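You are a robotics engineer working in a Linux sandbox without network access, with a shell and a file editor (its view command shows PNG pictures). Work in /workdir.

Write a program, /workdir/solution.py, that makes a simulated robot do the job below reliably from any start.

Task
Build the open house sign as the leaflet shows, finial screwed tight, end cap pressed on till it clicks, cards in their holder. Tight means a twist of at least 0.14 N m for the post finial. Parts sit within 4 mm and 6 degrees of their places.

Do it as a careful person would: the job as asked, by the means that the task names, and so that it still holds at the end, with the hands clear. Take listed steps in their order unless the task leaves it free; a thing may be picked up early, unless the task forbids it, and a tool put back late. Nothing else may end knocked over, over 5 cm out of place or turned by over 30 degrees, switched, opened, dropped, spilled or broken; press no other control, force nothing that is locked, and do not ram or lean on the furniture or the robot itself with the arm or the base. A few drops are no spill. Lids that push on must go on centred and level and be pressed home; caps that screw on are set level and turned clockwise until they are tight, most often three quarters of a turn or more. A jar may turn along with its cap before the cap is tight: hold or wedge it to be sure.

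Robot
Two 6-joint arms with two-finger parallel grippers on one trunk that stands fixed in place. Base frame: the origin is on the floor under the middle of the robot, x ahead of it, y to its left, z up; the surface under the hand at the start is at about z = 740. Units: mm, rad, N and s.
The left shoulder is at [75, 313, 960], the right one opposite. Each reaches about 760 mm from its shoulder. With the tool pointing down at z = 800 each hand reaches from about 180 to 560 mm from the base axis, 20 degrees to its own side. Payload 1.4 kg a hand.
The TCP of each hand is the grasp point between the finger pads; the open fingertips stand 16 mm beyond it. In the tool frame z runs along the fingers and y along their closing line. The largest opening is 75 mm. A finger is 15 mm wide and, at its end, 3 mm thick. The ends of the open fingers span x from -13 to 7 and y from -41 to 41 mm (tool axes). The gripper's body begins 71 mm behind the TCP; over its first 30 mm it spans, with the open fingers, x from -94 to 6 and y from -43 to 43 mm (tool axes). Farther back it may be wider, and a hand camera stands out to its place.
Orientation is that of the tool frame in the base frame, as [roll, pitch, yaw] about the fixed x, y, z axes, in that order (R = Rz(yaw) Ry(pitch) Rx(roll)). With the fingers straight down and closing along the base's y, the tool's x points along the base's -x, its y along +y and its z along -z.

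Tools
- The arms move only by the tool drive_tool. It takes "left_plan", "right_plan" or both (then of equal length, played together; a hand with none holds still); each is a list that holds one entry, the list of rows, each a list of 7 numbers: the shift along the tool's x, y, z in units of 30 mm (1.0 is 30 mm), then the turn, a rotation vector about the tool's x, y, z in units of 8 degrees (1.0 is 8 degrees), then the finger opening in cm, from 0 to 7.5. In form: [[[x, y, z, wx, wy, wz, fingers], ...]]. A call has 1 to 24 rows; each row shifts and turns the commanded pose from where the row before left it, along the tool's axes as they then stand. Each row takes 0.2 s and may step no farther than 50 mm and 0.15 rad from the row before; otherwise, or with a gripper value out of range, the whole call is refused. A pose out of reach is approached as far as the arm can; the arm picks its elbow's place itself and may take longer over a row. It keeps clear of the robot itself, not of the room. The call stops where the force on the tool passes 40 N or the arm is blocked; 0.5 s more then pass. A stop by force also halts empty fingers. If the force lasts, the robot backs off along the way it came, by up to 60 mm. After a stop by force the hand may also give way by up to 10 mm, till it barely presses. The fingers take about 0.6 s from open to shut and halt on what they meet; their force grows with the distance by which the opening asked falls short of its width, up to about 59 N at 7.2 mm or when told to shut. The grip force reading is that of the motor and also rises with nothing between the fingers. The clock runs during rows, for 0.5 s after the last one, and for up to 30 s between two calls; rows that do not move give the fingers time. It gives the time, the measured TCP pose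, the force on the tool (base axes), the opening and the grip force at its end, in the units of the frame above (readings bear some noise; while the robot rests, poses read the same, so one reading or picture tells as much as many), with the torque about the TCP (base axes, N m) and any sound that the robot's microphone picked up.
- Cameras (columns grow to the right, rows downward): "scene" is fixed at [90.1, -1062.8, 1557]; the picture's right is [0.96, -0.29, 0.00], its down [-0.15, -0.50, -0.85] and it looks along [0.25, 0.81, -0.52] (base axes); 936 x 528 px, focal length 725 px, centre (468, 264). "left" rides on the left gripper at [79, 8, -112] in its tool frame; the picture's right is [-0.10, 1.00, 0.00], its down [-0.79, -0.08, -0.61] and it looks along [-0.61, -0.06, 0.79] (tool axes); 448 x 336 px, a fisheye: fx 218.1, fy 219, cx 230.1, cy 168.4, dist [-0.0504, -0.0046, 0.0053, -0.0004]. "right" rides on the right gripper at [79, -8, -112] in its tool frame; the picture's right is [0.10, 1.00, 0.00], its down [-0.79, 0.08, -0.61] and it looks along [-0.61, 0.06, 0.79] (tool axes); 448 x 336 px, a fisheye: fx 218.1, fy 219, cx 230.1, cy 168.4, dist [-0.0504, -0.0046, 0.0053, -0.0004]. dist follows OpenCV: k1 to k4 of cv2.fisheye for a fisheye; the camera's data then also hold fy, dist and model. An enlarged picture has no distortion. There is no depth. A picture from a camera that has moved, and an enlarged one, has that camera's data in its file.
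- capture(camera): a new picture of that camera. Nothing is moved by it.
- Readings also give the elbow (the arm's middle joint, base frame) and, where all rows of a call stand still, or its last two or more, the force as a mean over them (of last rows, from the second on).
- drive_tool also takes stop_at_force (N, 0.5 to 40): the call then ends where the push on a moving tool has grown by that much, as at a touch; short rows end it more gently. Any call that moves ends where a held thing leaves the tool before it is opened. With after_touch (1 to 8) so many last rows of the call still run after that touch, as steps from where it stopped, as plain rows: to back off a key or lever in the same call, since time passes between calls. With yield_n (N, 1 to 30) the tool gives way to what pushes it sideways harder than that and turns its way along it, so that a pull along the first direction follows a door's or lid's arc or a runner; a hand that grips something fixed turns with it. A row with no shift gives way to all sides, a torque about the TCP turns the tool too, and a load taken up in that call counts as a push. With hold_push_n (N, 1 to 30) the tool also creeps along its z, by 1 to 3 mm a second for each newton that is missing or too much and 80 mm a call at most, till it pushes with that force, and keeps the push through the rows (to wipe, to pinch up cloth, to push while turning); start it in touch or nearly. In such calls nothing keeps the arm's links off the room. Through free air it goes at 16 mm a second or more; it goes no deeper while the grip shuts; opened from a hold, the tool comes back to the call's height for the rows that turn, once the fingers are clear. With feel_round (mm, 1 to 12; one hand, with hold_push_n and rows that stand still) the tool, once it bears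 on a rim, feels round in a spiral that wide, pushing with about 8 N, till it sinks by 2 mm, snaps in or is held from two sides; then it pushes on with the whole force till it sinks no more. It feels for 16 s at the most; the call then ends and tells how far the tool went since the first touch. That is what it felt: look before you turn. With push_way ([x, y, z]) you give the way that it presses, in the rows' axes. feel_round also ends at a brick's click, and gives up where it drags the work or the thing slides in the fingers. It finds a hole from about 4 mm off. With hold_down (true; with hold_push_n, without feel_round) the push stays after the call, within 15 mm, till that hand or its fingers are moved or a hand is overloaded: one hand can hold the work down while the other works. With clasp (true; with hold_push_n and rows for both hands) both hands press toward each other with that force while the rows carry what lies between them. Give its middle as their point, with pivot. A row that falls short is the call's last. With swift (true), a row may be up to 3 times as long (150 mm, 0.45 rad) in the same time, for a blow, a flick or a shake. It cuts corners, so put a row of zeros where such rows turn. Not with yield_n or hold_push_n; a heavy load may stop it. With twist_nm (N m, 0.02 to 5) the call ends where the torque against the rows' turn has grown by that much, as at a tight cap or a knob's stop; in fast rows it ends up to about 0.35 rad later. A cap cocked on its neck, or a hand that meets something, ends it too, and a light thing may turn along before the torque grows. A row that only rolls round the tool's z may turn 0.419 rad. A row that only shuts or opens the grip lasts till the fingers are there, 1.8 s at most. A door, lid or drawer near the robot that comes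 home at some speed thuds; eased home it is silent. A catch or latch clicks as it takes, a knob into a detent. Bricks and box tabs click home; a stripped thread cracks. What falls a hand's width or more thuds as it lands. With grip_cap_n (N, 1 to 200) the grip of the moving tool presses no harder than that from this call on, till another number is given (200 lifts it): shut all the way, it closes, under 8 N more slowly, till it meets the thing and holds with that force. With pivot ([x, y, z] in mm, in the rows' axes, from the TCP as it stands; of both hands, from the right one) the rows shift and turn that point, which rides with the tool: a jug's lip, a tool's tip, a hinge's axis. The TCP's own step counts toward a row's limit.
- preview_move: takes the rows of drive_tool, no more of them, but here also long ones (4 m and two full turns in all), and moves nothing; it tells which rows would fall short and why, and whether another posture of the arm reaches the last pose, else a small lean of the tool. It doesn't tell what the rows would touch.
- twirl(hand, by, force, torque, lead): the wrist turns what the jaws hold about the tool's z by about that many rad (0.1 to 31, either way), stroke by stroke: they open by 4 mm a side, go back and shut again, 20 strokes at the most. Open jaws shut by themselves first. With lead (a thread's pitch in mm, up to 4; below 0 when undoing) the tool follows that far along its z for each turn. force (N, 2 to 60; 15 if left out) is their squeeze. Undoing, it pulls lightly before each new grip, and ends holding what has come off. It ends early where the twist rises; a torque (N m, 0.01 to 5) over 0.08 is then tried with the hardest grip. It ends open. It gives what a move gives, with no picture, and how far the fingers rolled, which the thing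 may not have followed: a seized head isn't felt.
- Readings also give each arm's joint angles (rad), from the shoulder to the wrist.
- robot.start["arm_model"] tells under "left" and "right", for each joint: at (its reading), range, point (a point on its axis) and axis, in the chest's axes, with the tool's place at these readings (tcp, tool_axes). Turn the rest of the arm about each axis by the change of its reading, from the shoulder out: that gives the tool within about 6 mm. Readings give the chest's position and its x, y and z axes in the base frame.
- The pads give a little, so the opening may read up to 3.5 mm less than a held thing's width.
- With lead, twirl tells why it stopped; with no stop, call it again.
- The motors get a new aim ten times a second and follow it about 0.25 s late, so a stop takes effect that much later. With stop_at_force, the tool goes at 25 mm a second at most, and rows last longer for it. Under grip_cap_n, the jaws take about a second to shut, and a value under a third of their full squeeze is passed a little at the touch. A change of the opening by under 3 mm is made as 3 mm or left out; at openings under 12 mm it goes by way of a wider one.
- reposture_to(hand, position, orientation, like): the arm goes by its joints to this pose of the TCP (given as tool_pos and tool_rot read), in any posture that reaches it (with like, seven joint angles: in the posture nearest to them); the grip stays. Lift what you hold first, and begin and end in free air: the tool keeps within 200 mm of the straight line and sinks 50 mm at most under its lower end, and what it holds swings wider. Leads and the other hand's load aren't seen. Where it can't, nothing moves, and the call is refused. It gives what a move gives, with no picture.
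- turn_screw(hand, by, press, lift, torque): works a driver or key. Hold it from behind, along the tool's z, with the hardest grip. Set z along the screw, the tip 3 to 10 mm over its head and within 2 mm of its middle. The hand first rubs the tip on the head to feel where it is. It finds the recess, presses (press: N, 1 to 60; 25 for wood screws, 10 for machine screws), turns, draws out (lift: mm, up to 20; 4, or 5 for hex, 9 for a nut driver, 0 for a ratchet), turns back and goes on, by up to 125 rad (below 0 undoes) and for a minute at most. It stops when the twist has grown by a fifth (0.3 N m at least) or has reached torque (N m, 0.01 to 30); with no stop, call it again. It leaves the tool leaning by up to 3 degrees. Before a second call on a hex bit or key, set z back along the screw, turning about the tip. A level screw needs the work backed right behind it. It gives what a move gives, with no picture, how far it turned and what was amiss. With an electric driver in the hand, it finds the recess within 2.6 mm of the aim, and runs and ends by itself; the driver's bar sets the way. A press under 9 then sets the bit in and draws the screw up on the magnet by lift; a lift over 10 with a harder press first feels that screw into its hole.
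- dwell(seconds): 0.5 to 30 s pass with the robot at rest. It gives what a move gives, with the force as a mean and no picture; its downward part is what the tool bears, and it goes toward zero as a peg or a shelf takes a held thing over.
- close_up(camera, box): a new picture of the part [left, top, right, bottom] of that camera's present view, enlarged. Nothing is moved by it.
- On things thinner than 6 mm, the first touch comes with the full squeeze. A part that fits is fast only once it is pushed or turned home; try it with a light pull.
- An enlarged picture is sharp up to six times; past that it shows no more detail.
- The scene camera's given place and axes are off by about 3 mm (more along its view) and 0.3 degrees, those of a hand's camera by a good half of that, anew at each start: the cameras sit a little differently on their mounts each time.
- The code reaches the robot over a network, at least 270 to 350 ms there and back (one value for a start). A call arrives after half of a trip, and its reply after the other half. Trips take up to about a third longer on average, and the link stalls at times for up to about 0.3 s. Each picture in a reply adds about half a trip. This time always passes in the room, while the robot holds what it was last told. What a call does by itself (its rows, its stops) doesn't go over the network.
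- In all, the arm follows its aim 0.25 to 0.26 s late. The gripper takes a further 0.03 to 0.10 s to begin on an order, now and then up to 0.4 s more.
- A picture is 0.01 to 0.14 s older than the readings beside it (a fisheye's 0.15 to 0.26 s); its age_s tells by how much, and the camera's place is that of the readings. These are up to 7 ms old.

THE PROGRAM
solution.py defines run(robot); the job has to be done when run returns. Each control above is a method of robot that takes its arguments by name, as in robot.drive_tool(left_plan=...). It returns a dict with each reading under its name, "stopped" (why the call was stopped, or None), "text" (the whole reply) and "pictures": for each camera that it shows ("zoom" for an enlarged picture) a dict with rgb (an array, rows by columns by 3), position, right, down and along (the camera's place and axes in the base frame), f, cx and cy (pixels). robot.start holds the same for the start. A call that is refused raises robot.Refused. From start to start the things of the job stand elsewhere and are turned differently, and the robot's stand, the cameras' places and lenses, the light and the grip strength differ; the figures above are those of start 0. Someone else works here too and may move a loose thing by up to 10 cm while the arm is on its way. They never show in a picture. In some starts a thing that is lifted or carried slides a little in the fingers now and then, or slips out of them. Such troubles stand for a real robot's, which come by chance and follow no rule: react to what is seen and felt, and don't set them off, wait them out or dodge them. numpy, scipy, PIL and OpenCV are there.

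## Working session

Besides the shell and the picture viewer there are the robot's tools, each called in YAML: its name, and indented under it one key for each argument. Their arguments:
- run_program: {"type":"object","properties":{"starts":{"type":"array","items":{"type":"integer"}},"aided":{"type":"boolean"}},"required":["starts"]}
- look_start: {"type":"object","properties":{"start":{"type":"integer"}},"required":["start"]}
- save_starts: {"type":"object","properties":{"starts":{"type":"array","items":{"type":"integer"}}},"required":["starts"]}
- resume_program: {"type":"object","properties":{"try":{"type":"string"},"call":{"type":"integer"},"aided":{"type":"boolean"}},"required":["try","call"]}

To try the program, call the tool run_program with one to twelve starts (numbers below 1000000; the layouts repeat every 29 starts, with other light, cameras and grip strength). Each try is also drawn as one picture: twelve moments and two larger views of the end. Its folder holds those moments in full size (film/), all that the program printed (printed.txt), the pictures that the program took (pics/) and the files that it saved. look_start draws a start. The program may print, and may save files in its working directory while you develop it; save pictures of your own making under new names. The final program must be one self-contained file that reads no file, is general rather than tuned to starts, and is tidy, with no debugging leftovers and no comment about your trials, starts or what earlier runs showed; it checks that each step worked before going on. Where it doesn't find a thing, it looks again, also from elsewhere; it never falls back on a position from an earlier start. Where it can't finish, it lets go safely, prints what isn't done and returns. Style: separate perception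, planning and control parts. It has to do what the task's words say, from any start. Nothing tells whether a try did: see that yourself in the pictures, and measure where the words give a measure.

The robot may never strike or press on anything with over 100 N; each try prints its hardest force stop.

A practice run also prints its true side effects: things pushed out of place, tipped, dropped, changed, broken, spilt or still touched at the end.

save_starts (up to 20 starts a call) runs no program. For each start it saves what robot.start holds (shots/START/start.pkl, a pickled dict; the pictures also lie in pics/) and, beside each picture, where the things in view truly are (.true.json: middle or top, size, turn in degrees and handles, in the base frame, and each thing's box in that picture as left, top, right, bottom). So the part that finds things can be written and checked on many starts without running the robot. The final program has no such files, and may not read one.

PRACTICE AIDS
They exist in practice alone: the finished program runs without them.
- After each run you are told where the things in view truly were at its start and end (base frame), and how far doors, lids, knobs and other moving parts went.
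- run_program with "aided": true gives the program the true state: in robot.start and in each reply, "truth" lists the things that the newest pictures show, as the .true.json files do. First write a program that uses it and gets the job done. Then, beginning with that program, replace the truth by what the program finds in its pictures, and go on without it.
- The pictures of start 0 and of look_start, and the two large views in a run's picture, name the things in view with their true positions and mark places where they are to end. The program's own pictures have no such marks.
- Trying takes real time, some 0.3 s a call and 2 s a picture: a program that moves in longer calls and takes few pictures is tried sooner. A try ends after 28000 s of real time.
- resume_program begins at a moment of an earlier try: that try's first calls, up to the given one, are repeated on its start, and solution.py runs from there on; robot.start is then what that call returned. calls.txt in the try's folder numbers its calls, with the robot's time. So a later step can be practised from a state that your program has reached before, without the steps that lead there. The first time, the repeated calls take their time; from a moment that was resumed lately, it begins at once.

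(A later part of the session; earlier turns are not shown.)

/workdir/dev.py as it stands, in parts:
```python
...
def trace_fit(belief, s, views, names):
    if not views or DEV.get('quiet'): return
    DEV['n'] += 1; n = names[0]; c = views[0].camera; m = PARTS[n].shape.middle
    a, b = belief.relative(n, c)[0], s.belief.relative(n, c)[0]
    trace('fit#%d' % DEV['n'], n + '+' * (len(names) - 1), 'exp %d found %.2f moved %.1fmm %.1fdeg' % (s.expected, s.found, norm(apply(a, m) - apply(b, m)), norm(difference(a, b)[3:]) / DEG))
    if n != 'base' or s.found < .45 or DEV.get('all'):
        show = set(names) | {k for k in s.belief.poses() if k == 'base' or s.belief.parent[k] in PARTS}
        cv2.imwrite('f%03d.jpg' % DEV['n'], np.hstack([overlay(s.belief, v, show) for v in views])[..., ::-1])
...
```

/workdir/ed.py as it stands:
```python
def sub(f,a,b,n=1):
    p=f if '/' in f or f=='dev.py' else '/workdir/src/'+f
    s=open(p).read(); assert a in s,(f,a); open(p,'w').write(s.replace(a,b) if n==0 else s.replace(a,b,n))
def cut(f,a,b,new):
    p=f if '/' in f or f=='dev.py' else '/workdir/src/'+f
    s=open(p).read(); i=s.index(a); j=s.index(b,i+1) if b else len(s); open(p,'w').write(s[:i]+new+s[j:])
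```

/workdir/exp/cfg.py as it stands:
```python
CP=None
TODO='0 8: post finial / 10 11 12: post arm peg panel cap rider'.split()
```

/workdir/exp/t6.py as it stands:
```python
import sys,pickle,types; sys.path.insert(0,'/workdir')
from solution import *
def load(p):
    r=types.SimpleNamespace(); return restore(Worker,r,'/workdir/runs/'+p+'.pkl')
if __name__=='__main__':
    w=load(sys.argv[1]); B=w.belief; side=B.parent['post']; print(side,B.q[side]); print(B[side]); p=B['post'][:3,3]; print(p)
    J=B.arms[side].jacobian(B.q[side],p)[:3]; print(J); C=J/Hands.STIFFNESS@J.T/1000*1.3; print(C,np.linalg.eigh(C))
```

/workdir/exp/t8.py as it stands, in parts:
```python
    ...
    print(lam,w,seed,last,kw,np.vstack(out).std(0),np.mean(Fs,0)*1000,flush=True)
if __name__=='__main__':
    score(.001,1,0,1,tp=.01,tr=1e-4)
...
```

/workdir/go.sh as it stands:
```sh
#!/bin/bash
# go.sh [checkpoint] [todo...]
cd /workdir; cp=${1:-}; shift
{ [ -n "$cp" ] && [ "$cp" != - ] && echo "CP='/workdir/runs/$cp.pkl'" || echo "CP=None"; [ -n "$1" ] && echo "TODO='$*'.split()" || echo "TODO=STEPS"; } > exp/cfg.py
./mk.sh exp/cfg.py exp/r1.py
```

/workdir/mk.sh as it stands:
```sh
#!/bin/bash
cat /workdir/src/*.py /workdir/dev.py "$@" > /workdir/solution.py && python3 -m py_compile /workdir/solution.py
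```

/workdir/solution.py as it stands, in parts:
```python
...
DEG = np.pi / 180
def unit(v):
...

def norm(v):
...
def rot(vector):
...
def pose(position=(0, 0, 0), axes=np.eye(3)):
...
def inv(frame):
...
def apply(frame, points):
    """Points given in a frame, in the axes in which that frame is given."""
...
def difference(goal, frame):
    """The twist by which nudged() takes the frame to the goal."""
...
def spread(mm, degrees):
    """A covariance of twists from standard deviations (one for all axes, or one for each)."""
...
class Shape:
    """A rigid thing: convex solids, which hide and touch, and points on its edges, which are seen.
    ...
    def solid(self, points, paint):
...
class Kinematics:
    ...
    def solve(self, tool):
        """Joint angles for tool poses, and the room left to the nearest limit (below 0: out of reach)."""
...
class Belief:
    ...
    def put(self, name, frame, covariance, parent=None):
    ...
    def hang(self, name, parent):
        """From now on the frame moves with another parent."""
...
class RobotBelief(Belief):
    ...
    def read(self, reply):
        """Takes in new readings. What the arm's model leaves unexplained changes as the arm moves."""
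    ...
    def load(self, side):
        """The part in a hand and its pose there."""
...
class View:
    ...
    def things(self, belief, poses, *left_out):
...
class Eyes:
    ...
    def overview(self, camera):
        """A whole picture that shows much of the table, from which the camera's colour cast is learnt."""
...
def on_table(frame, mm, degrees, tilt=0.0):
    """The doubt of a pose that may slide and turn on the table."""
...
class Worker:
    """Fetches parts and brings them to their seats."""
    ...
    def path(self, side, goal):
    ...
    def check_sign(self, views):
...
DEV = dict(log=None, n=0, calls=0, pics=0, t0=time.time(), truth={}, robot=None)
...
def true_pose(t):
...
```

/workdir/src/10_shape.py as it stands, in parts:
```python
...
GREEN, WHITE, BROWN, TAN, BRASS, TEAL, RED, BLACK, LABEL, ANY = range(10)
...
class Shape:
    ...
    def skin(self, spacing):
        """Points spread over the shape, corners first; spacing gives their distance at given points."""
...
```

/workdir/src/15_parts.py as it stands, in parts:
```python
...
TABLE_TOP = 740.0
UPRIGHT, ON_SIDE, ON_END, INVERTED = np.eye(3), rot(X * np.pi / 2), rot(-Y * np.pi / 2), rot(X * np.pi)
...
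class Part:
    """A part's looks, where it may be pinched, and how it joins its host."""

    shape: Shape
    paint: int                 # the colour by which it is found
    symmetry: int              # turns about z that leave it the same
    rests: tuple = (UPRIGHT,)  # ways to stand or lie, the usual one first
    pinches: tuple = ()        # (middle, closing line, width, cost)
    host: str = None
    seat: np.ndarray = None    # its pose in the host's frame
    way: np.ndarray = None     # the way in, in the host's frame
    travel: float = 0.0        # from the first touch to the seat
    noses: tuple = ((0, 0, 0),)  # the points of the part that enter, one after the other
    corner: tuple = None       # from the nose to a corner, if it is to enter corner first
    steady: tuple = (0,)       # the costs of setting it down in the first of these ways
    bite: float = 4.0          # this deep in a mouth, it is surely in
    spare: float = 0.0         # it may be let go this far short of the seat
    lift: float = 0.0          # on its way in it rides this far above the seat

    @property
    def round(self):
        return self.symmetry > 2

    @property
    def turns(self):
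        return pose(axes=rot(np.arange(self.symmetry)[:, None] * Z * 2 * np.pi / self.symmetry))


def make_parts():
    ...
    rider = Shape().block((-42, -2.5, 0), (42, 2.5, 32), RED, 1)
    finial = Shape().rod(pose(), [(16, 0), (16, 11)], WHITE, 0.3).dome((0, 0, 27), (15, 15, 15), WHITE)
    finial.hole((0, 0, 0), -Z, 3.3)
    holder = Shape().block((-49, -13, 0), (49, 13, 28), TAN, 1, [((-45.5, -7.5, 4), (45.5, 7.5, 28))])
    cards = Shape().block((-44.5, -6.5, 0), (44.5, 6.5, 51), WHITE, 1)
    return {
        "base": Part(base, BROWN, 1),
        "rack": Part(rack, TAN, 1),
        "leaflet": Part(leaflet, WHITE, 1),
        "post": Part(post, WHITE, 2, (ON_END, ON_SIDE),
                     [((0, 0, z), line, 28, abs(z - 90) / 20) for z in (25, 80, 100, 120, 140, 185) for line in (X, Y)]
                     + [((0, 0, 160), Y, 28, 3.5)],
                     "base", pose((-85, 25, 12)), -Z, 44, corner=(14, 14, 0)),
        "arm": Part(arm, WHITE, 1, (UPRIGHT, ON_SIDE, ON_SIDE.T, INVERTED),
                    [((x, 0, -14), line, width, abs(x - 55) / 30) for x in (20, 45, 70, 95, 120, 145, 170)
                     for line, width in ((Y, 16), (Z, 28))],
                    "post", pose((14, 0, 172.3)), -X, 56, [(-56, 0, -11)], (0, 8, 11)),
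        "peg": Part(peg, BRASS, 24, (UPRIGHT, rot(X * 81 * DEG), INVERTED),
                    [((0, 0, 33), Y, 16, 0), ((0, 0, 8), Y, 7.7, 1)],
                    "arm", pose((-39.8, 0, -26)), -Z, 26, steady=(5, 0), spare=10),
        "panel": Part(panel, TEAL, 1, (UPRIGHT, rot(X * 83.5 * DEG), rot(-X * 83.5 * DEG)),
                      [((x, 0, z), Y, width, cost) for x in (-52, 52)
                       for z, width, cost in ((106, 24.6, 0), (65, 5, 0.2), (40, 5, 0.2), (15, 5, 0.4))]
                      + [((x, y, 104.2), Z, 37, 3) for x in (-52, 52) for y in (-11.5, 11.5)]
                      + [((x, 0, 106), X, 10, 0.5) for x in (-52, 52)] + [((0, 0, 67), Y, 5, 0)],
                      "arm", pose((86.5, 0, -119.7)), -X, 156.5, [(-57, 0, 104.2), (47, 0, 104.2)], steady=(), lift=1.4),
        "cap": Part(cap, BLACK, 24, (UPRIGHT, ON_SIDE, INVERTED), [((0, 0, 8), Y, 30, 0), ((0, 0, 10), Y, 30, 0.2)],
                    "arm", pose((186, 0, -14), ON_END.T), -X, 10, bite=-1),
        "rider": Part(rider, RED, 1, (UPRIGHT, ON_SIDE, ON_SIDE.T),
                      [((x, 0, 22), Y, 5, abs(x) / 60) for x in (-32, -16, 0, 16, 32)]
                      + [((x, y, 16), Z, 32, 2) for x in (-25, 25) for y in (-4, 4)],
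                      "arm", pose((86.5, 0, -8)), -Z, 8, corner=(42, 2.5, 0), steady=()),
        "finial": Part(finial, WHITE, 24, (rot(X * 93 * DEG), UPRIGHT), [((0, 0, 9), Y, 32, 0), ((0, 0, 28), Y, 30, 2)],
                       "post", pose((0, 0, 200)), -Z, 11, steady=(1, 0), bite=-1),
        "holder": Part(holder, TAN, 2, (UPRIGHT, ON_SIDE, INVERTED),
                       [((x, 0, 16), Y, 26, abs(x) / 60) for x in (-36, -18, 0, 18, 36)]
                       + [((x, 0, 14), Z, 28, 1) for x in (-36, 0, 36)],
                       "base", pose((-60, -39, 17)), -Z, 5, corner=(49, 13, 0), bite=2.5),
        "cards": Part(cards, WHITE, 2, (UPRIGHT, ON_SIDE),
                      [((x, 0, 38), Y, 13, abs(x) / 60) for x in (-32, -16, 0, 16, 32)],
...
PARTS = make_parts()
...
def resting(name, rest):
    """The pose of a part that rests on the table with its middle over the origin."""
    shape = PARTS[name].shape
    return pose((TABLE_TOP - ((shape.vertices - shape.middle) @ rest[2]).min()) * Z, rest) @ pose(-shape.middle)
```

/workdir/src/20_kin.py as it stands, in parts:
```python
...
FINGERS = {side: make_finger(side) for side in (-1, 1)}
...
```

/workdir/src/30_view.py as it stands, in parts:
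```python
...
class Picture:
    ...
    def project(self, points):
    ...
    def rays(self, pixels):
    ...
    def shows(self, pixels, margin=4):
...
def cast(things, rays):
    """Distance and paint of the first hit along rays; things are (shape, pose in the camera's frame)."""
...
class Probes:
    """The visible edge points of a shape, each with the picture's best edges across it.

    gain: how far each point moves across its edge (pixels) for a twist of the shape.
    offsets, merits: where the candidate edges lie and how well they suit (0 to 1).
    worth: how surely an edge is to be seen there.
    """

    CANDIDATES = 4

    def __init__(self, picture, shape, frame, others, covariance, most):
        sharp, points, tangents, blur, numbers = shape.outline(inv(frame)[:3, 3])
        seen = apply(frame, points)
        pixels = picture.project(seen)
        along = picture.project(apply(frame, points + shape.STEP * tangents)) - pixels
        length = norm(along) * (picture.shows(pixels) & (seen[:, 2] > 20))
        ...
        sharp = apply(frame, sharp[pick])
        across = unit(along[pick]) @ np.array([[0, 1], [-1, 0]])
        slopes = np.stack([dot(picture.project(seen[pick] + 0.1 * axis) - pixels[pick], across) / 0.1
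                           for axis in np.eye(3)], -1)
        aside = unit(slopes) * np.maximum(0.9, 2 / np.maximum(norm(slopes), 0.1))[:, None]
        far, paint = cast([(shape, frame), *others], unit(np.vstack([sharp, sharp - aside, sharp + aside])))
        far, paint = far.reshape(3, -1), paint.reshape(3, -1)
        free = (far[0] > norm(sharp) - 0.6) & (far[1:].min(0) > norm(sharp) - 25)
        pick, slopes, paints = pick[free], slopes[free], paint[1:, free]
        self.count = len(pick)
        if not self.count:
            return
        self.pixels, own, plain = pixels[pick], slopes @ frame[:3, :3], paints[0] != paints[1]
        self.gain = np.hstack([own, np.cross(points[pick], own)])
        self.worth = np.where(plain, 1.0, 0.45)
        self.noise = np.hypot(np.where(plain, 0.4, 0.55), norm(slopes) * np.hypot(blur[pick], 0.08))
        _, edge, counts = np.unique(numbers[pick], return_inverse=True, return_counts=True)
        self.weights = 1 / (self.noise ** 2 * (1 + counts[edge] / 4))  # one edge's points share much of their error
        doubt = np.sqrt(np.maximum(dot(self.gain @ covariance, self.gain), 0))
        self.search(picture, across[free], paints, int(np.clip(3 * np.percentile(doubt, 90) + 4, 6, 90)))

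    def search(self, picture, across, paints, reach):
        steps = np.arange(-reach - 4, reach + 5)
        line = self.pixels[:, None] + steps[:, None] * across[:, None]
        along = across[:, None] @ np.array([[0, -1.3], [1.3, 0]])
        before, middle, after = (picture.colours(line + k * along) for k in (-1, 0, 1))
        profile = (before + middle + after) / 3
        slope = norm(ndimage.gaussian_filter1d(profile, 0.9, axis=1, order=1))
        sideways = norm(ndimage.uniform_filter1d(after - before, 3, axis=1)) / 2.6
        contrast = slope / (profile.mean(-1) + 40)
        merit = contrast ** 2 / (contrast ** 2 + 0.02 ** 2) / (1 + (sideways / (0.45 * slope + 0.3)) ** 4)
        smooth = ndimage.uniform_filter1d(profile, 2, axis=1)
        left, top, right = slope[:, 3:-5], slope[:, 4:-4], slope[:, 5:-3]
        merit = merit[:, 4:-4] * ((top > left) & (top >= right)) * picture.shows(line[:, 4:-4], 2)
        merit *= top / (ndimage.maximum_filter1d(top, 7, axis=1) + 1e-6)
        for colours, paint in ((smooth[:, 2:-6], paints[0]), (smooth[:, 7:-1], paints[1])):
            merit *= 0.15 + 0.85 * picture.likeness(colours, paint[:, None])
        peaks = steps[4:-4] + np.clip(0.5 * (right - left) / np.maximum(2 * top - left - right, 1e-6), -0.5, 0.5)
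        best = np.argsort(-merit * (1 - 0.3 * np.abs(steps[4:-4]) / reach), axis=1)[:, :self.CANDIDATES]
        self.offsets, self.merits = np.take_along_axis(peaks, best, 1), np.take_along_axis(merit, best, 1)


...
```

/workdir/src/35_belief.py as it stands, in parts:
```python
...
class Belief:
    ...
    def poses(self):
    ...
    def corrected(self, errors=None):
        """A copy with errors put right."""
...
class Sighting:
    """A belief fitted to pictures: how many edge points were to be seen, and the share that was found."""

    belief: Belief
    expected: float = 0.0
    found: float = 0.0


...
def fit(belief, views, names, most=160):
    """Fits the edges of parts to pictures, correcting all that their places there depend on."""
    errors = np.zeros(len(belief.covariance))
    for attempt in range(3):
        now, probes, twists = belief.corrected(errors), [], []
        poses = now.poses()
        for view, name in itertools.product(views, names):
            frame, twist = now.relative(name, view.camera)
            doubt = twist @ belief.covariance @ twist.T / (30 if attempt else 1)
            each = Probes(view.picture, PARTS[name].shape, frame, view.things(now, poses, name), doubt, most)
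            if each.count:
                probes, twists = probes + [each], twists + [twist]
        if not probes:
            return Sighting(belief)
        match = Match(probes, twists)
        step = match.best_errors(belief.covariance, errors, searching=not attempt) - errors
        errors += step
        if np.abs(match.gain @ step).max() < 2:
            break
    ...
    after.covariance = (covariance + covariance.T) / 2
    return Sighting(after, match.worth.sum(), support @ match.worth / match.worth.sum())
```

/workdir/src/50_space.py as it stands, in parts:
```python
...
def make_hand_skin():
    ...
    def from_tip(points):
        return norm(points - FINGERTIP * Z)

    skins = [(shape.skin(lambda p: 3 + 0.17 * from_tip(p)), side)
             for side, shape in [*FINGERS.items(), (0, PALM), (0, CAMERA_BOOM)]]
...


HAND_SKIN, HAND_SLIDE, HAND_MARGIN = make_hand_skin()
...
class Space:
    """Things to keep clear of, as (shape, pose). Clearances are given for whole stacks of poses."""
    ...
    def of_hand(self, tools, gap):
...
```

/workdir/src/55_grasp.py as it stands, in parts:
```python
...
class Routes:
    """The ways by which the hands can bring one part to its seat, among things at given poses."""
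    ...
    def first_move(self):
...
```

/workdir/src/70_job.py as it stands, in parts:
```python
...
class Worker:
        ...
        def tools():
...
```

```bash
cd /workdir && cp -r src old/src_032 && cat > src/37_find.py <<'E'
# ======================================================================================
# Perception: guessing where a part is from its colour and bulk
# ======================================================================================

CELL = 3.0
CELLS = np.stack(np.meshgrid(np.arange(120, 960, CELL), np.arange(-720, 620, CELL), [0], indexing="ij"), -1)


def presence(belief, views, poses, paint, points):
    """From 0 to 1: how well all views that see points show a paint there which no known thing accounts for."""
    total, weight = 0.3 * np.log(0.15), 0.3
    for view in views:
        picture = view.picture
        coarse = np.stack(np.meshgrid(*(np.arange(1, size, 3) for size in picture.size)), -1)
        far, known = cast(view.things(belief, poses), picture.rays(coarse).reshape(-1, 3))
        far = np.where(known == paint, 0, np.minimum(far, 1e4)).reshape(coarse.shape[:2]) * picture.shows(coarse)
        seen = apply(inv(belief[view.camera]), points.reshape(len(points), -1, 3))
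        pixels = picture.project(seen).astype(np.float32)
        visible = cv2.remap(far, pixels / 3, None, cv2.INTER_NEAREST) > norm(seen)
        likeness = cv2.remap(picture.likeness(picture.rgb, paint), pixels, None, cv2.INTER_LINEAR)
        total, weight = total + visible * np.log(0.03 + likeness), weight + visible
    return np.exp(total / weight).reshape(points.shape[:-1]).astype(np.float32)


def guesses(belief, views, poses, name, lying, count):
    """The likeliest slides and turns of a pose on the table, best first, as (merit, pose)."""
    part = PARTS[name]
    painted = Shape()
    for hull in itertools.compress(part.shape.hulls, np.equal(part.shape.paints, part.paint)):
        painted.solid(hull, part.paint)
    heights = apply(lying, painted.vertices)[:, 2]
    levels = (heights.min() + np.ptp(heights) * np.array([0.2, 0.55, 0.9, 1]) + (0, 0, 0, 9))[:, None] * Z
    found = presence(belief, views, poses, part.paint, CELLS + levels)
    steps = CELL * np.arange(-int(part.shape.radius / CELL) - 5, int(part.shape.radius / CELL) + 6)
    around = np.stack(np.meshgrid(steps, steps, [0], indexing="ij"), -1) + levels
    distance = painted.distance(apply(inv(lying), around.reshape(-1, 3))).reshape(around.shape[:-1])
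    inside, ring = distance < 0.6, (distance > 3) & (distance < 13)
    template, half = (inside / inside.sum() - ring / ring.sum()).astype(np.float32), len(steps) // 2
    found = np.pad(found, ((half, half), (half, half), (0, 0)))
    yaws = [0] if part.round and abs(lying[2, 2]) > 0.99 else range(0, 360, 6 if part.shape.radius > 40 else 20)
    merits = np.array([cv2.matchTemplate(found, cv2.warpAffine(template, cv2.getRotationMatrix2D((half, half), yaw, 1),
                                                               template.shape[:2]), cv2.TM_CCORR) for yaw in yaws])
    best, out = merits.max(0), []
    for _ in range(count):
        cell = np.unravel_index(best.argmax(), best.shape)
        out.append((best[cell], pose(CELLS[cell][0], rot(yaws[merits[:, cell[0], cell[1]].argmax()] * DEG * Z)) @ lying))
        best[norm(CELLS - CELLS[cell])[..., 0] < 20 + part.shape.radius / 4] = -1
    return out


E
cat > /tmp/e.py <<'E'
from ed import *
f='src/15_parts.py'
sub(f,"    pinches: tuple = () ","    footing: float = 0.0       # it stands only in the rack, this far above the table\n    pinches: tuple = () ")
sub(f,'''    return pose((TABLE_TOP - ((shape.vertices - shape.middle) @ rest[2]).min()) * Z, rest) @ pose(-shape.middle)''','''    floor = TABLE_TOP + PARTS[name].footing * (rest is UPRIGHT)
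    return pose((floor - ((shape.vertices - shape.middle) @ rest[2]).min()) * Z, rest) @ pose(-shape.middle)''')
# keep positional order: move footing to the end
s=open(f).read()
line="    footing: float = 0.0       # it stands only in the rack, this far above the table\n"
s=s.replace(line,'').replace("    lift: float = 0.0          # on its way in it rides this far above the seat\n","    lift: float = 0.0          # on its way in it rides this far above the seat\n"+line)
s=s.replace("steady=(), lift=1.4)","steady=(), lift=1.4, footing=4)").replace("corner=(42, 2.5, 0), steady=())","corner=(42, 2.5, 0), steady=(), footing=8)")
open(f,'w').write(s)
f='src/30_view.py'
sub(f,"pick, slopes, paints = pick[free], slopes[free], paint[1:, free]","pick, slopes, paints, behind = pick[free], slopes[free], paint[1:, free], (far[1:] > norm(sharp) + 10)[:, free]")
sub(f,"self.search(picture, across[free], paints, int(","self.search(picture, across[free], paints, behind & plain, int(")
sub(f,"def search(self, picture, across, paints, reach):","def search(self, picture, across, paints, behind, reach):")
sub(f,'''        for colours, paint in ((smooth[:, 2:-6], paints[0]), (smooth[:, 7:-1], paints[1])):
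            merit *= 0.15 + 0.85 * picture.likeness(colours, paint[:, None])
''','''        for side, colours in enumerate((smooth[:, 2:-6], smooth[:, 7:-1])):
            right_paint, wrong_paint = (picture.likeness(colours, paints[k][:, None]) for k in (side, 1 - side))
            merit *= 0.15 + 0.85 * np.maximum(right_paint, 0.8 * behind[side][:, None] * (1 - wrong_paint))
''')
E
PYTHONPATH=/workdir python3 /tmp/e.py && ./go.sh - && cat > exp/t7.py <<'E'
import sys,pickle,types,time; sys.path.insert(0,'/workdir')
from solution import *
DEV['quiet']=True
def data(run):
    start,rec,truth=pickle.load(open(f'/workdir/runs/{run}/survey.pkl','rb'))
    r=types.SimpleNamespace(start=start); w=Worker(r); B=w.belief
    T={n:true_pose(t) for n,t in truth.items()}
    B.put('base',T['base'],on_table(T['base'],2,2,.02)); views=[]
    for name,k,rep in rec:
        if name=='capture':
            r.capture=lambda **k:rep; v=w.eyes.overview(k['camera']); w.check_sign([v])
            n='shot%d'%len(views); B.put(n,pose(),spread(0,0),v.camera); B.hang(n,None); v.camera=n; views.append(v)
        else: B.read(rep)
    return B,views,T
if __name__=='__main__':
  for run in sys.argv[1:]:
    B,V,T=data(run)
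    for k in range(3):
        views=[V[0],V[1+k],V[4+[1,0,2][k]]]; known={}; out=[]; t0=time.time()
        for n in ['base','rack','leaflet','post','arm','panel','holder','cards','rider','finial','cap','peg']:
            if n not in T: continue
            g=guesses(B,views,known,n,resting(n,PARTS[n].rests[0]),4); m=PARTS[n].shape.middle
            d=[norm(apply(p,m)-apply(T[n],m)) for _,p in g]; i=int(np.argmin(d))
            a=norm(difference(g[i][1],T[n])[3:])/DEG
            out.append(f"{n[:3]}#{i} {g[i][0]:.2f}/{g[1 if i==0 else 0][0]:.2f} {d[i]:.0f}mm"+('' if n in('cap','peg') else f" {min(a,180-a):.0f}°"))
            known[n]=T[n]
        print(run[9:],k,' | '.join(out).replace('0.','.'),'%.0fs'%(time.time()-t0),flush=True)
E
(python3 exp/t7.py 032_start29 032_start8 > /tmp/a.txt 2>&1 & python3 exp/t7.py 032_start10 032_start12 >/tmp/b.txt 2>&1; wait; cat /tmp/a.txt /tmp/b.txt)
```

```text
29 0 bas#0 .24/.22 2mm 0° | rac#0 .25/.18 1mm 2° | lea#1 .25/.25 202mm 1° | pos#2 .27/.30 724mm 76° | arm#1 .28/.29 604mm 79° | pan#3 .28/.30 395mm 14° | hol#0 .29/.25 2mm 2° | car#3 .27/.32 329mm 55° | rid#3 .28/.30 328mm 76° | fin#3 .26/.31 215mm 76° | cap#0 .49/.26 1mm | peg#0 .33/.28 1mm 22s
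29 1 bas#0 .24/.17 2mm 0° | rac#0 .23/.19 2mm 2° | lea#1 .25/.25 202mm 1° | pos#1 .27/.28 572mm 76° | arm#2 .29/.31 794mm 79° | pan#3 .28/.31 385mm 14° | hol#0 .34/.21 1mm 2° | car#2 .30/.34 328mm 55° | rid#0 .29/.28 446mm 76° | fin#3 .25/.31 213mm 76° | cap#0 .43/.27 1mm | peg#0 .35/.28 1mm 20s
29 2 bas#0 .22/.16 2mm 0° | rac#0 .22/.19 2mm 2° | lea#3 .25/.30 202mm 1° | pos#1 .30/.34 604mm 76° | arm#3 .33/.38 789mm 79° | pan#1 .28/.29 970mm 76° | hol#0 .34/.21 3mm 4° | car#2 .35/.40 329mm 55° | rid#3 .25/.28 328mm 76° | fin#1 .29/.38 2mm 4° | cap#0 .52/.31 2mm | peg#0 .30/.25 1mm 21s
8 0 bas#0 .22/.18 3mm 0° | rac#0 .23/.17 2mm 1° | lea#2 .24/.25 252mm 4° | pos#2 .26/.30 366mm 78° | arm#0 .30/.29 551mm 84° | pan#0 .30/.28 457mm 29° | hol#0 .30/.24 3mm 2° | car#0 .32/.32 644mm 57° | rid#0 .29/.29 517mm 61° | fin#0 .32/.31 4mm 3° | cap#0 .49/.26 1mm | peg#0 .32/.26 2mm 19s
8 1 bas#0 .22/.16 1mm 0° | rac#0 .22/.18 5mm 1° | lea#2 .24/.25 252mm 4° | pos#3 .25/.26 520mm 72° | arm#0 .29/.29 679mm 6° | pan#3 .28/.32 440mm 29° | hol#0 .36/.21 2mm 2° | car#0 .32/.32 644mm 57° | rid#2 .27/.27 473mm 61° | fin#0 .35/.31 4mm 3° | cap#0 .41/.30 1mm | peg#0 .34/.26 2mm 20s
8 2 bas#0 .23/.16 1mm 0° | rac#0 .23/.19 9mm 1° | lea#2 .29/.31 319mm 4° | pos#2 .30/.34 615mm 72° | arm#3 .34/.38 832mm 84° | pan#3 .27/.28 921mm 61° | hol#0 .35/.20 2mm 2° | car#2 .34/.39 419mm 57° | rid#3 .24/.25 369mm 61° | fin#1 .33/.35 1mm 3° | cap#0 .55/.33 1mm | peg#0 .29/.19 2mm 21s
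10 0 bas#0 .19/.19 3mm 0° | rac#0 .18/.18 2mm 1° | lea#0 .26/.25 361mm 88° | pos#3 .26/.27 733mm 84° | arm#0 .29/.29 799mm 62° | pan#0 .30/.27 399mm 7° | hol#2 .24/.25 4mm 1° | car#0 .32/.32 471mm 32° | rid#2 .28/.30 422mm 83° | fin#2 .27/.31 4mm 88° | cap#0 .45/.36 1mm | peg#1 .27/.28 1mm 22s
10 1 bas#0 .18/.14 1mm 0° | rac#0 .22/.17 4mm 5° | lea#0 .26/.25 361mm 88° | pos#0 .29/.27 828mm 84° | arm#0 .32/.31 607mm 62° | pan#3 .27/.28 363mm 7° | hol#0 .27/.23 3mm 5° | car#0 .32/.32 471mm 32° | rid#1 .30/.31 923mm 7° | fin#2 .30/.31 10mm 88° | cap#0 .50/.28 2mm | peg#1 .26/.31 1mm 21s
10 2 bas#0 .18/.14 1mm 0° | rac#0 .23/.18 6mm 5° | lea#0 .32/.31 361mm 88° | pos#1 .31/.35 655mm 6° | arm#2 .35/.38 807mm 62° | pan#1 .25/.26 456mm 83° | hol#0 .25/.23 4mm 1° | car#3 .34/.41 440mm 32° | rid#2 .26/.27 426mm 83° | fin#2 .29/.38 5mm 88° | cap#0 .52/.26 1mm | peg#2 .22/.24 399mm 20s
12 0 bas#0 .20/.18 3mm 0° | rac#0 .21/.17 1mm 1° | lea#3 .20/.23 189mm 4° | pos#3 .23/.26 309mm 0° | arm#0 .28/.28 665mm 1° | pan#0 .27/.27 528mm 13° | hol#1 .26/.28 0mm 7° | car#0 .30/.29 531mm 17° | rid#2 .27/.30 405mm 77° | fin#0 .29/.29 364mm 11° | cap#0 .37/.30 2mm | peg#1 .28/.30 5mm 19s
12 1 bas#0 .20/.15 3mm 0° | rac#0 .21/.17 1mm 1° | lea#2 .22/.23 206mm 4° | pos#3 .26/.28 701mm 0° | arm#0 .32/.28 520mm 89° | pan#2 .28/.30 506mm 13° | hol#0 .34/.23 3mm 1° | car#2 .30/.31 312mm 13° | rid#3 .27/.31 980mm 77° | fin#1 .30/.30 1mm 11° | cap#2 .20/.23 171mm | peg#3 .22/.28 3mm 20s
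12 2 bas#0 .20/.19 3mm 0° | rac#1 .18/.19 26mm 85° | lea#1 .26/.30 250mm 4° | pos#0 .32/.31 699mm 0° | arm#0 .34/.34 631mm 1° | pan#1 .29/.31 897mm 77° | hol#0 .28/.19 0mm 7° | car#3 .32/.36 502mm 17° | rid#1 .25/.28 468mm 77° | fin#2 .28/.30 5mm 11° | cap#0 .51/.28 2mm | peg#0 .30/.26 5mm 20s
```

```bash
cd /workdir && cat > /tmp/v.py <<'E'
import sys; sys.path.insert(0,'/workdir/exp')
from t7 import *
B,V,T=data('032_start29'); views=[V[0],V[1],V[5]]
known={n:T[n] for n in('base','rack')}
ims=[]
for paint in (WHITE,TEAL,BROWN):
    f=presence(B,views,known if paint!=BROWN else {},paint,CELLS+np.array([745,755,765 ])[:,None]*Z)
    ims.append((f[::-1,::-1]*255).clip(0,255).astype('u1'))
top=np.hstack(ims)
bot=np.hstack([cv2.resize(v.picture.rgb.astype('u1'),(447,300)) for v in views])
cv2.imwrite('v/a.png',np.vstack([top,bot])[...,::-1])
E
python3 /tmp/v.py
```

```text
(no output)
```

View /workdir/v/a.png

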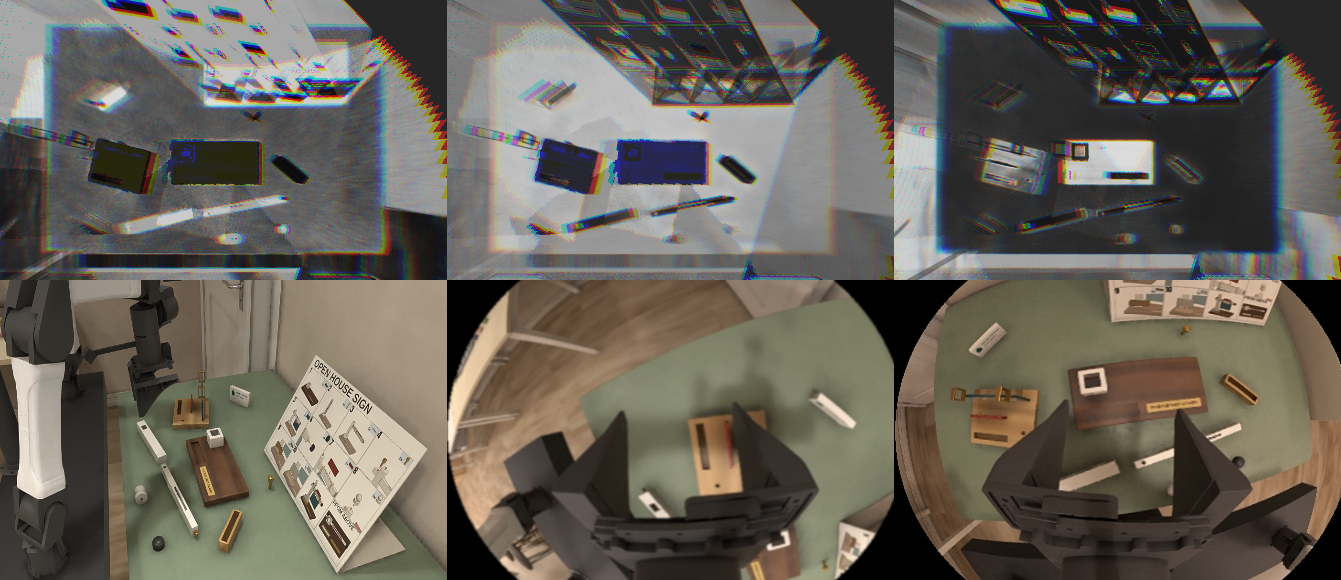

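```bash
cd /workdir && cat > src/37_find.py <<'E'
# ======================================================================================
# Perception: guessing where a part is from its colour and bulk
# ======================================================================================

CELL = 3.0
CELLS = np.stack(np.meshgrid(np.arange(120, 960, CELL), np.arange(-750, 620, CELL), [0], indexing="ij"), -1)


class Scan:
    """What whole pictures show over the table, beyond the things at known poses."""

    def __init__(self, belief, views, poses):
        self.layers = []
        for view in views:
            coarse = np.stack(np.meshgrid(*(np.arange(1, size, 3) for size in view.picture.size)), -1)
            far, known = cast(view.things(belief, poses)[:], view.picture.rays(coarse).reshape(-1, 3))
            far = np.minimum(far + 1, 1e4).reshape(coarse.shape[:2]) * view.picture.shows(coarse)
            self.layers.append((view.picture, inv(belief[view.camera]), far, known.reshape(far.shape)))
        green = self.presence(GREEN, [TABLE_TOP])[..., 0] > 0.5
        patches = ndimage.label(ndimage.binary_opening(green, iterations=3))[0]
        large = np.isin(patches, np.flatnonzero(np.bincount(patches.ravel()) > 1500)[1:])
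        self.table = np.zeros(green.shape, np.uint8)
        if large.any():
            cv2.fillConvexPoly(self.table, cv2.convexHull(np.argwhere(large)[:, ::-1]), 1)

    def presence(self, paint, heights):
        """From 0 to 1, for each cell at given heights: how well all pictures that see it show a paint there."""
        points = (CELLS + np.outer(heights, Z)).astype(np.float32)
        total, weight = 0.3 * np.log(0.15), 0.3
        for picture, back, far, known in self.layers:
            seen = apply(back.astype(np.float32), points.reshape(len(points), -1, 3))
            pixels = picture.project(seen).astype(np.float32)
            likeness = picture.likeness(picture.rgb, GREEN)
            if paint != GREEN:
                likeness, far = picture.likeness(picture.rgb, paint) * (1 - likeness), far * (known != paint)
            visible = cv2.remap(far, pixels / 3, None, cv2.INTER_NEAREST) > norm(seen)
            total += visible * np.log(0.03 + cv2.remap(likeness, pixels, None, cv2.INTER_LINEAR))
            weight += visible
        return np.exp(total / weight).reshape(points.shape[:-1]).astype(np.float32)

    def guesses(self, name, lying, count):
        """The likeliest slides and turns of a part's pose on the table, best first, as (merit, pose)."""
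        part, painted = PARTS[name], Shape()
        for hull in itertools.compress(part.shape.hulls, np.equal(part.shape.paints, part.paint)):
            painted.solid(apply(lying, hull), part.paint)
        heights = painted.low[2] + (painted.high - painted.low)[2] * np.array([0.2, 0.55, 0.9, 1]) + (0, 0, 0, 9)
        half = int(norm(painted.vertices[:, :2]).max() / CELL) + 6
        steps = CELL * np.arange(-half, half + 1)
        around = np.stack(np.meshgrid(steps, steps, heights, indexing="ij"), -1)
        distance = painted.distance(around.reshape(-1, 3)).reshape(around.shape[:-1])
        inside, ring = distance < 0.6, (distance > 4) & (distance < 17)
        template = (inside / inside.sum() - 0.8 * ring / ring.sum()).astype(np.float32)
        found = np.pad(self.presence(part.paint, heights), ((half, half), (half, half), (0, 0)))
        yaws = [0] if part.round and abs(lying[2, 2]) > 0.99 else range(0, 360, 6 if part.shape.radius > 40 else 20)
        turns = (cv2.warpAffine(template, cv2.getRotationMatrix2D((half, half), yaw, 1), inside.shape[:2]) for yaw in yaws)
        merits = np.array([cv2.matchTemplate(found, turn, cv2.TM_CCORR) for turn in turns])
        best, out = merits.max(0) * self.table, []
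        for _ in range(count):
            i, j = np.unravel_index(best.argmax(), best.shape)
            out.append((best[i, j], pose(CELLS[i, j, 0], rot(yaws[merits[:, i, j].argmax()] * DEG * Z)) @ lying))
            best[norm(CELLS - CELLS[i, j])[..., 0] < 20 + part.shape.radius / 4] = -1
        return out


E
sed -i 's/view.things(belief, poses)\[:\]/view.things(belief, poses)/' src/37_find.py
sed -i 's/g=guesses(B,views,known,n,/g=Scan(B,views,known).guesses(n,/; s/for k in range(3):/for k in (0,1):/' exp/t7.py; ./go.sh -
(python3 exp/t7.py 032_start29 032_start8 > /tmp/a.txt 2>&1 & python3 exp/t7.py 032_start10 032_start12 >/tmp/b.txt 2>&1; wait; cat /tmp/a.txt /tmp/b.txt)
```

```text
29 0 bas#0 .44/.32 2mm 0° | rac#0 .46/.30 2mm 2° | lea#2 .23/.26 188mm 1° | pos#0 .48/.42 10mm 2° | arm#0 .49/.40 9mm 1° | pan#2 .15/.16 233mm 76° | hol#0 .46/.29 2mm 2° | car#0 .49/.30 2mm 1° | rid#3 .27/.28 6mm 2° | fin#0 .46/.26 1mm 4° | cap#0 .44/.29 2mm | peg#0 .66/.44 1mm 23s
29 1 bas#0 .21/.12 134mm 0° | rac#2 .12/.18 704mm 76° | lea#0 .20/.19 113mm 1° | pos#0 .31/.22 340mm 2° | arm#0 .33/.24 77mm 1° | pan#3 .16/.18 303mm 14° | hol#0 .54/.32 1mm 2° | car#0 .28/.21 556mm 35° | rid#3 .26/.33 256mm 14° | fin#0 .45/.30 2mm 4° | cap#0 .40/.15 2mm | peg#0 .70/.46 1mm 24s
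8 0 bas#0 .41/.32 1mm 0° | rac#0 .44/.30 3mm 1° | lea#3 .21/.25 29mm 4° | pos#0 .52/.43 2mm 0° | arm#0 .53/.42 1mm 0° | pan#0 .24/.21 329mm 67° | hol#0 .50/.31 3mm 2° | car#0 .36/.33 7mm 3° | rid#1 .27/.28 264mm 29° | fin#0 .57/.36 3mm 3° | cap#0 .44/.29 3mm | peg#0 .66/.42 2mm 25s
8 1 bas#0 .34/.24 39mm 0° | rac#2 .12/.15 632mm 35° | lea#0 .22/.21 97mm 46° | pos#3 .30/.40 190mm 12° | arm#0 .55/.43 1mm 0° | pan#3 .17/.21 801mm 67° | hol#0 .56/.33 2mm 2° | car#3 .23/.28 911mm 51° | rid#1 .29/.34 275mm 29° | fin#0 .63/.27 3mm 3° | cap#0 .38/.14 3mm | peg#3 .30/.46 412mm 22s
10 0 bas#0 .37/.28 3mm 0° | rac#0 .38/.23 2mm 1° | lea#3 .19/.32 110mm 4° | pos#0 .45/.37 2mm 0° | arm#0 .28/.25 4mm 4° | pan#0 .20/.18 1mm 1° | hol#0 .41/.25 4mm 1° | car#0 .44/.28 2mm 4° | rid#1 .27/.27 108mm 89° | fin#0 .47/.29 4mm 88° | cap#0 .34/.19 2mm | peg#0 .59/.46 1mm 24s
10 1 bas#0 .35/.26 1mm 0° | rac#3 .13/.14 518mm 77° | lea#0 .24/.23 110mm 4° | pos#3 .30/.39 185mm 24° | arm#0 .43/.36 1mm 2° | pan#1 .15/.17 209mm 7° | hol#0 .43/.27 3mm 5° | car#1 .13/.26 830mm 10° | rid#2 .23/.26 188mm 7° | fin#1 .21/.26 363mm 8° | cap#0 .35/.12 5mm | peg#3 .30/.37 395mm 24s
12 0 bas#0 .39/.30 3mm 0° | rac#0 .38/.26 1mm 1° | lea#0 .19/.18 573mm 4° | pos#2 .35/.40 7mm 0° | arm#0 .53/.43 6mm 1° | pan#0 .24/.18 3mm 1° | hol#0 .43/.27 4mm 1° | car#0 .46/.30 1mm 5° | rid#3 .25/.29 109mm 89° | fin#0 .50/.33 2mm 9° | cap#0 .33/.22 1mm | peg#0 .49/.41 5mm 25s
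12 1 bas#0 .38/.29 3mm 0° | rac#3 .11/.15 494mm 31° | lea#0 .19/.18 97mm 4° | pos#3 .31/.40 223mm 0° | arm#0 .50/.38 1mm 1° | pan#0 .17/.16 423mm 13° | hol#0 .52/.30 0mm 1° | car#0 .21/.19 631mm 37° | rid#3 .25/.28 411mm 77° | fin#0 .58/.25 1mm 9° | cap#3 .14/.16 336mm | peg#1 .40/.41 519mm 22s
```

```bash
cd /workdir && cat > /tmp/e.py <<'E'
from ed import *
f='src/37_find.py'
sub(f,"far = np.minimum(far + 1, 1e4).reshape(coarse.shape[:2]) * view.picture.shows(coarse)","far = np.where(known == GREEN, 1e4, np.minimum(far, 1e4)).reshape(coarse.shape[:2]) * view.picture.shows(coarse)")
sub(f,"heights = painted.low[2] + (painted.high - painted.low)[2] * np.array([0.2, 0.55, 0.9, 1]) + (0, 0, 0, 9)","heights = painted.low[2] + min(np.ptp(painted.vertices[:, 2]), 55) * np.array([0.2, 0.55, 0.9, 1]) + (0, 0, 0, 9)")
E
PYTHONPATH=/workdir python3 /tmp/e.py; ./go.sh -; sed -i "s/if n not in T: continue/if n not in T: continue\n            if n in('panel','rider'): known[n]=T[n]; continue/" exp/t7.py
(python3 exp/t7.py 032_start29 032_start8 > /tmp/a.txt 2>&1 & python3 exp/t7.py 032_start10 032_start12 >/tmp/b.txt 2>&1; wait; cat /tmp/a.txt /tmp/b.txt)
```

```text
29 0 bas#0 .44/.32 2mm 0° | rac#0 .46/.30 2mm 2° | lea#0 .42/.36 185mm 1° | pos#0 .49/.42 2mm 2° | arm#0 .49/.40 9mm 1° | hol#0 .46/.29 2mm 2° | car#0 .49/.30 2mm 1° | fin#0 .46/.31 1mm 4° | cap#0 .44/.28 2mm | peg#0 .66/.44 1mm 17s
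29 1 bas#0 .43/.32 1mm 0° | rac#0 .45/.32 2mm 2° | lea#0 .39/.32 179mm 1° | pos#0 .43/.42 5mm 2° | arm#0 .52/.42 12mm 1° | hol#0 .54/.32 1mm 2° | car#0 .39/.31 2mm 1° | fin#0 .45/.36 2mm 4° | cap#0 .40/.24 2mm | peg#0 .70/.47 1mm 17s
8 0 bas#0 .41/.32 1mm 0° | rac#0 .45/.30 3mm 1° | lea#1 .24/.27 104mm 4° | pos#0 .52/.43 2mm 0° | arm#0 .53/.42 1mm 0° | hol#0 .50/.31 3mm 2° | car#0 .36/.33 7mm 3° | fin#0 .57/.37 3mm 3° | cap#0 .44/.29 3mm | peg#0 .66/.40 2mm 17s
8 1 bas#0 .41/.31 1mm 0° | rac#0 .44/.29 5mm 1° | lea#1 .24/.24 35mm 16° | pos#0 .48/.40 2mm 0° | arm#0 .55/.43 1mm 0° | hol#0 .56/.33 2mm 2° | car#1 .33/.37 504mm 57° | fin#0 .63/.37 3mm 3° | cap#0 .38/.25 3mm | peg#0 .70/.47 2mm 17s
10 0 bas#0 .37/.28 3mm 0° | rac#0 .38/.23 2mm 1° | lea#0 .37/.33 186mm 2° | pos#0 .45/.37 2mm 0° | arm#2 .28/.29 4mm 4° | hol#0 .41/.25 4mm 1° | car#0 .44/.33 2mm 4° | fin#0 .47/.37 4mm 88° | cap#0 .34/.22 2mm | peg#0 .59/.46 1mm 17s
10 1 bas#0 .35/.26 1mm 0° | rac#0 .41/.26 3mm 5° | lea#0 .43/.35 182mm 2° | pos#3 .34/.39 11mm 0° | arm#0 .43/.36 1mm 2° | hol#0 .43/.27 3mm 5° | car#0 .38/.33 1mm 4° | fin#0 .49/.37 4mm 88° | cap#0 .35/.21 5mm | peg#0 .56/.45 1mm 16s
12 0 bas#0 .39/.30 3mm 0° | rac#0 .38/.26 1mm 1° | lea#2 .23/.24 185mm 2° | pos#2 .35/.40 7mm 0° | arm#0 .53/.43 6mm 1° | hol#0 .43/.27 4mm 1° | car#0 .46/.30 1mm 5° | fin#0 .50/.32 2mm 9° | cap#0 .33/.21 1mm | peg#0 .49/.41 5mm 17s
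12 1 bas#0 .38/.29 3mm 0° | rac#0 .40/.27 3mm 1° | lea#0 .30/.27 179mm 2° | pos#3 .33/.40 3mm 0° | arm#0 .50/.38 1mm 1° | hol#0 .52/.30 0mm 1° | car#0 .43/.34 4mm 1° | fin#0 .58/.31 1mm 9° | cap#0 .16/.16 381mm | peg#0 .50/.42 3mm 17s
```

```bash
cd /workdir && cat > /tmp/v.py <<'E'
import sys; sys.path.insert(0,'/workdir/exp')
from t6 import *
w=load('032_start11/cp_200'); B=w.belief
m=Routes('panel',B.arms,B.poses()).first_move(); g=m.grasp.tools[0]; print(m.side,m.gap,g)
for d in (-16,-13,0):
    T=g@pose(d*Z); print(d,Space([(PARTS['panel'].shape,pose())]).of_hand(T[None],m.gap), apply(inv(T),[(x,12.3,122.7) for x in(-57,-47,47,57)]).tolist())
print(PARTS['panel'].shape.distance(apply(g@pose(-10*Z),FINGERS[1].skin(lambda p:2)+9.5*Y)).min())
E
python3 /tmp/v.py | sed -E 's/([0-9]\.[0-9])[0-9]+/\1/g'
```

```text
left 38.6 [[  0.7  -0.     0.6  52.  ]
 [ -0.    -1.     0.     0.  ]
 [  0.6  -0.    -0.7 106.  ]
 [  0.     0.     0.     1.  ]]
-16 [2.0] [[-72.7, -12.3, -66.8], [-65.1, -12.3, -60.4], [6.9, -12.3, -0.0], [14.5, -12.3, 6.4]]
-13 [-0.2] [[-72.7, -12.3, -69.8], [-65.1, -12.3, -63.4], [6.9, -12.3, -3.0], [14.5, -12.3, 3.4]]
0 [1.6] [[-72.7, -12.3, -82.8], [-65.1, -12.3, -76.4], [6.9, -12.3, -16.0], [14.5, -12.3, -9.5]]
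-1.4
```

```bash
cd /workdir && cat runs/0[23]*/trace.txt | grep TEXT | cut -d' ' -f4- | sed -E 's/-?[0-9]+(\.[0-9]+)?/N/g' | cut -c1-200 | sort | uniq -c | sort -rn | head; cat > /tmp/e.py <<'E'
from ed import *
f='src/30_view.py'
sub(f,"""    worth: how surely an edge is to be seen there.
""","""    worth: how surely an edge is to be seen there.
    bearing: like gain, but for motions that take the shape's rim about equally far, and free of scale.
""")
sub(f,"""        self.worth = np.where(plain, 1.0, 0.45)
""","""        self.bearing = np.hstack([unit(own), np.cross(points[pick] - shape.middle, unit(own)) / shape.radius])
        self.worth = np.where(plain, 1.0, 0.45)
""")
f='src/35_belief.py'
sub(f,'''    """A belief fitted to pictures: how many edge points were to be seen, and the share that was found."""

    belief: Belief
    expected: float = 0.0
    found: float = 0.0
''','''    """A belief fitted to pictures."""

    belief: Belief
    expected: float = 0.0  # how many edge points were to be seen
    found: float = 0.0     # the share of them that was found
    weakest: float = 0.0   # the least such share among the edges that fix any one motion of the first part

    @property
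    def merit(self):
        return min(self.found, 0.2 + self.weakest) * (self.expected >= 15)
''')
sub(f,"""    return Sighting(after, match.worth.sum(), support @ match.worth / match.worth.sum())
""","""    bearing = np.vstack([each.bearing * (name == names[0]) for each, name in zip(probes, owners)])
    found, expected = ((bearing.T * share * match.worth) @ bearing + prior * np.eye(6) for share, prior in ((support, 1), (1, 2)))
    weakest = np.linalg.eigvals(np.linalg.solve(expected, found)).real.min()
    return Sighting(after, match.worth.sum(), support @ match.worth / match.worth.sum(), weakest)
""")
sub(f,"now, probes, twists = belief.corrected(errors), [], []","now, probes, twists, owners = belief.corrected(errors), [], [], []")
sub(f,"probes, twists = probes + [each], twists + [twist]","probes, twists, owners = probes + [each], twists + [twist], owners + [name]")
f='src/37_find.py'
sub(f,"""        yaws = [0] if part.round and abs(lying[2, 2]) > 0.99 else range(0, 360, 6 if part.shape.radius > 40 else 20)
""","""        yaws = [0] if part.round and abs(lying[2, 2]) > 0.99 else range(*part.yaws, 6 if part.shape.radius > 40 else 20)
""")
sub(f,"""            best[norm(CELLS - CELLS[i, j])[..., 0] < 20 + part.shape.radius / 4] = -1
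""","""            beside = np.abs(apply(lying @ inv(out[-1][1]), CELLS[:, :, 0]) - painted.middle) - (painted.high - painted.middle)
            best[beside[..., :2].max(-1) < 10] = -1
""")
f='src/15_parts.py'
sub(f,"    footing: float = 0.0 ","    yaws: tuple = (0, 360)     # the range of degrees by which it may be turned on the table\n    footing: float = 0.0 ")
sub(f,'Part(leaflet, WHITE, 1)','Part(leaflet, WHITE, 1, yaws=(-150, -30))')
f='src/50_space.py'
sub(f,"shape.skin(lambda p: 3 + 0.17 * from_tip(p))","shape.skin(lambda p: min(3 + 0.17 * from_tip(p), 13 if p[2] > -72 else 40))")
f='dev.py'
sub(f,"'exp %d found %.2f moved %.1fmm %.1fdeg' % (s.expected, s.found,","'n%d f%d w%d moved %.1fmm %.1fdeg' % (s.expected, 100 * s.found, 100 * s.weakest,")
E
PYTHONPATH=/workdir python3 /tmp/e.py; ./go.sh -; sed -i "s/if n in('panel','rider')/if n not in('leaflet','post','arm')/" exp/t7.py;  python3 exp/t7.py 032_start29 032_start8 032_start10 032_start11 032_start12; python3 -c "
from solution import *; print(len(HAND_SKIN))"
```

```text
      1 reposture_to stops so far: N, the hardest at N N
      1 drive_tool stops so far: N, the hardest at N N | stopped in row N (left hand): the force on the tool passed its limit at N N (the readings are from after the stop); the commanded pose is now the measu
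      1 drive_tool stopped in row N (right hand): the held thing left the tool; the commanded pose is now the measured one
      1 drive_tool heard: snap
29 0 lea#1 .19/.20 1mm 1° | pos#0 .49/.38 2mm 2° | arm#0 .49/.27 9mm 1° 6s
29 1 lea#1 .20/.22 1mm 1° | pos#0 .43/.42 5mm 2° | arm#0 .52/.29 12mm 1° 5s
8 0 lea#1 .19/.21 5mm 2° | pos#0 .52/.38 2mm 0° | arm#0 .53/.30 1mm 0° 6s
8 1 lea#0 .20/.20 5mm 2° | pos#0 .48/.40 2mm 0° | arm#0 .55/.29 1mm 0° 6s
10 0 lea#0 .17/.17 4mm 2° | pos#0 .45/.33 2mm 0° | arm#1 .28/.29 4mm 4° 6s
10 1 lea#0 .19/.19 4mm 2° | pos#1 .34/.39 11mm 0° | arm#0 .43/.30 1mm 2° 6s
11 0 lea#1 .17/.19 59mm 52° | pos#0 .53/.35 4mm 2° | arm#0 .44/.36 2mm 3° 6s
11 1 lea#0 .16/.16 8mm 2° | pos#0 .49/.32 4mm 2° | arm#3 .29/.34 2mm 3° 6s
12 0 lea#1 .17/.22 21mm 2° | pos#1 .35/.40 7mm 0° | arm#0 .53/.28 6mm 1° 6s
12 1 lea#1 .19/.19 1mm 2° | pos#1 .33/.40 3mm 0° | arm#0 .50/.25 1mm 1° 6s
276
```

```bash
cd /workdir && cat > /tmp/e.py <<'E'
from ed import *
f='src/37_find.py'
cut(f,"        distance = painted.distance(","        template = ","""        inside = painted.distance(around.reshape(-1, 3)).reshape(around.shape[:-1]) < 0.6
        ring = np.abs(part.shape.distance(apply(inv(lying), around.reshape(-1, 3))) - 10.5).reshape(inside.shape) < 6.5
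""")
E
cat ed.py; PYTHONPATH=/workdir python3 /tmp/e.py; ./go.sh -; sed -i "s/if n not in('leaflet','post','arm')/if n not in('leaflet',)/" exp/t7.py;  python3 exp/t7.py 032_start29 032_start8 032_start10 032_start11 032_start12 | tr '\n' ';'
```

```text
def sub(f,a,b,n=1):
    p=f if '/' in f or f=='dev.py' else '/workdir/src/'+f
    s=open(p).read(); assert a in s,(f,a); open(p,'w').write(s.replace(a,b) if n==0 else s.replace(a,b,n))
def cut(f,a,b,new):
    p=f if '/' in f or f=='dev.py' else '/workdir/src/'+f
    s=open(p).read(); i=s.index(a); j=s.index(b,i+1) if b else len(s); open(p,'w').write(s[:i]+new+s[j:])
29 0 lea#3 .26/.31 111mm 61° 1s;29 1 lea#1 .32/.33 127mm 61° 1s;8 0 lea#2 .27/.34 492mm 4° 1s;8 1 lea#3 .27/.35 76mm 20° 1s;10 0 lea#1 .28/.35 182mm 56° 1s;10 1 lea#1 .32/.35 153mm 50° 1s;11 0 lea#2 .24/.32 111mm 52° 1s;11 1 lea#0 .32/.28 70mm 4° 1s;12 0 lea#0 .32/.31 86mm 50° 1s;12 1 lea#0 .35/.31 96mm 50° 1s;
```

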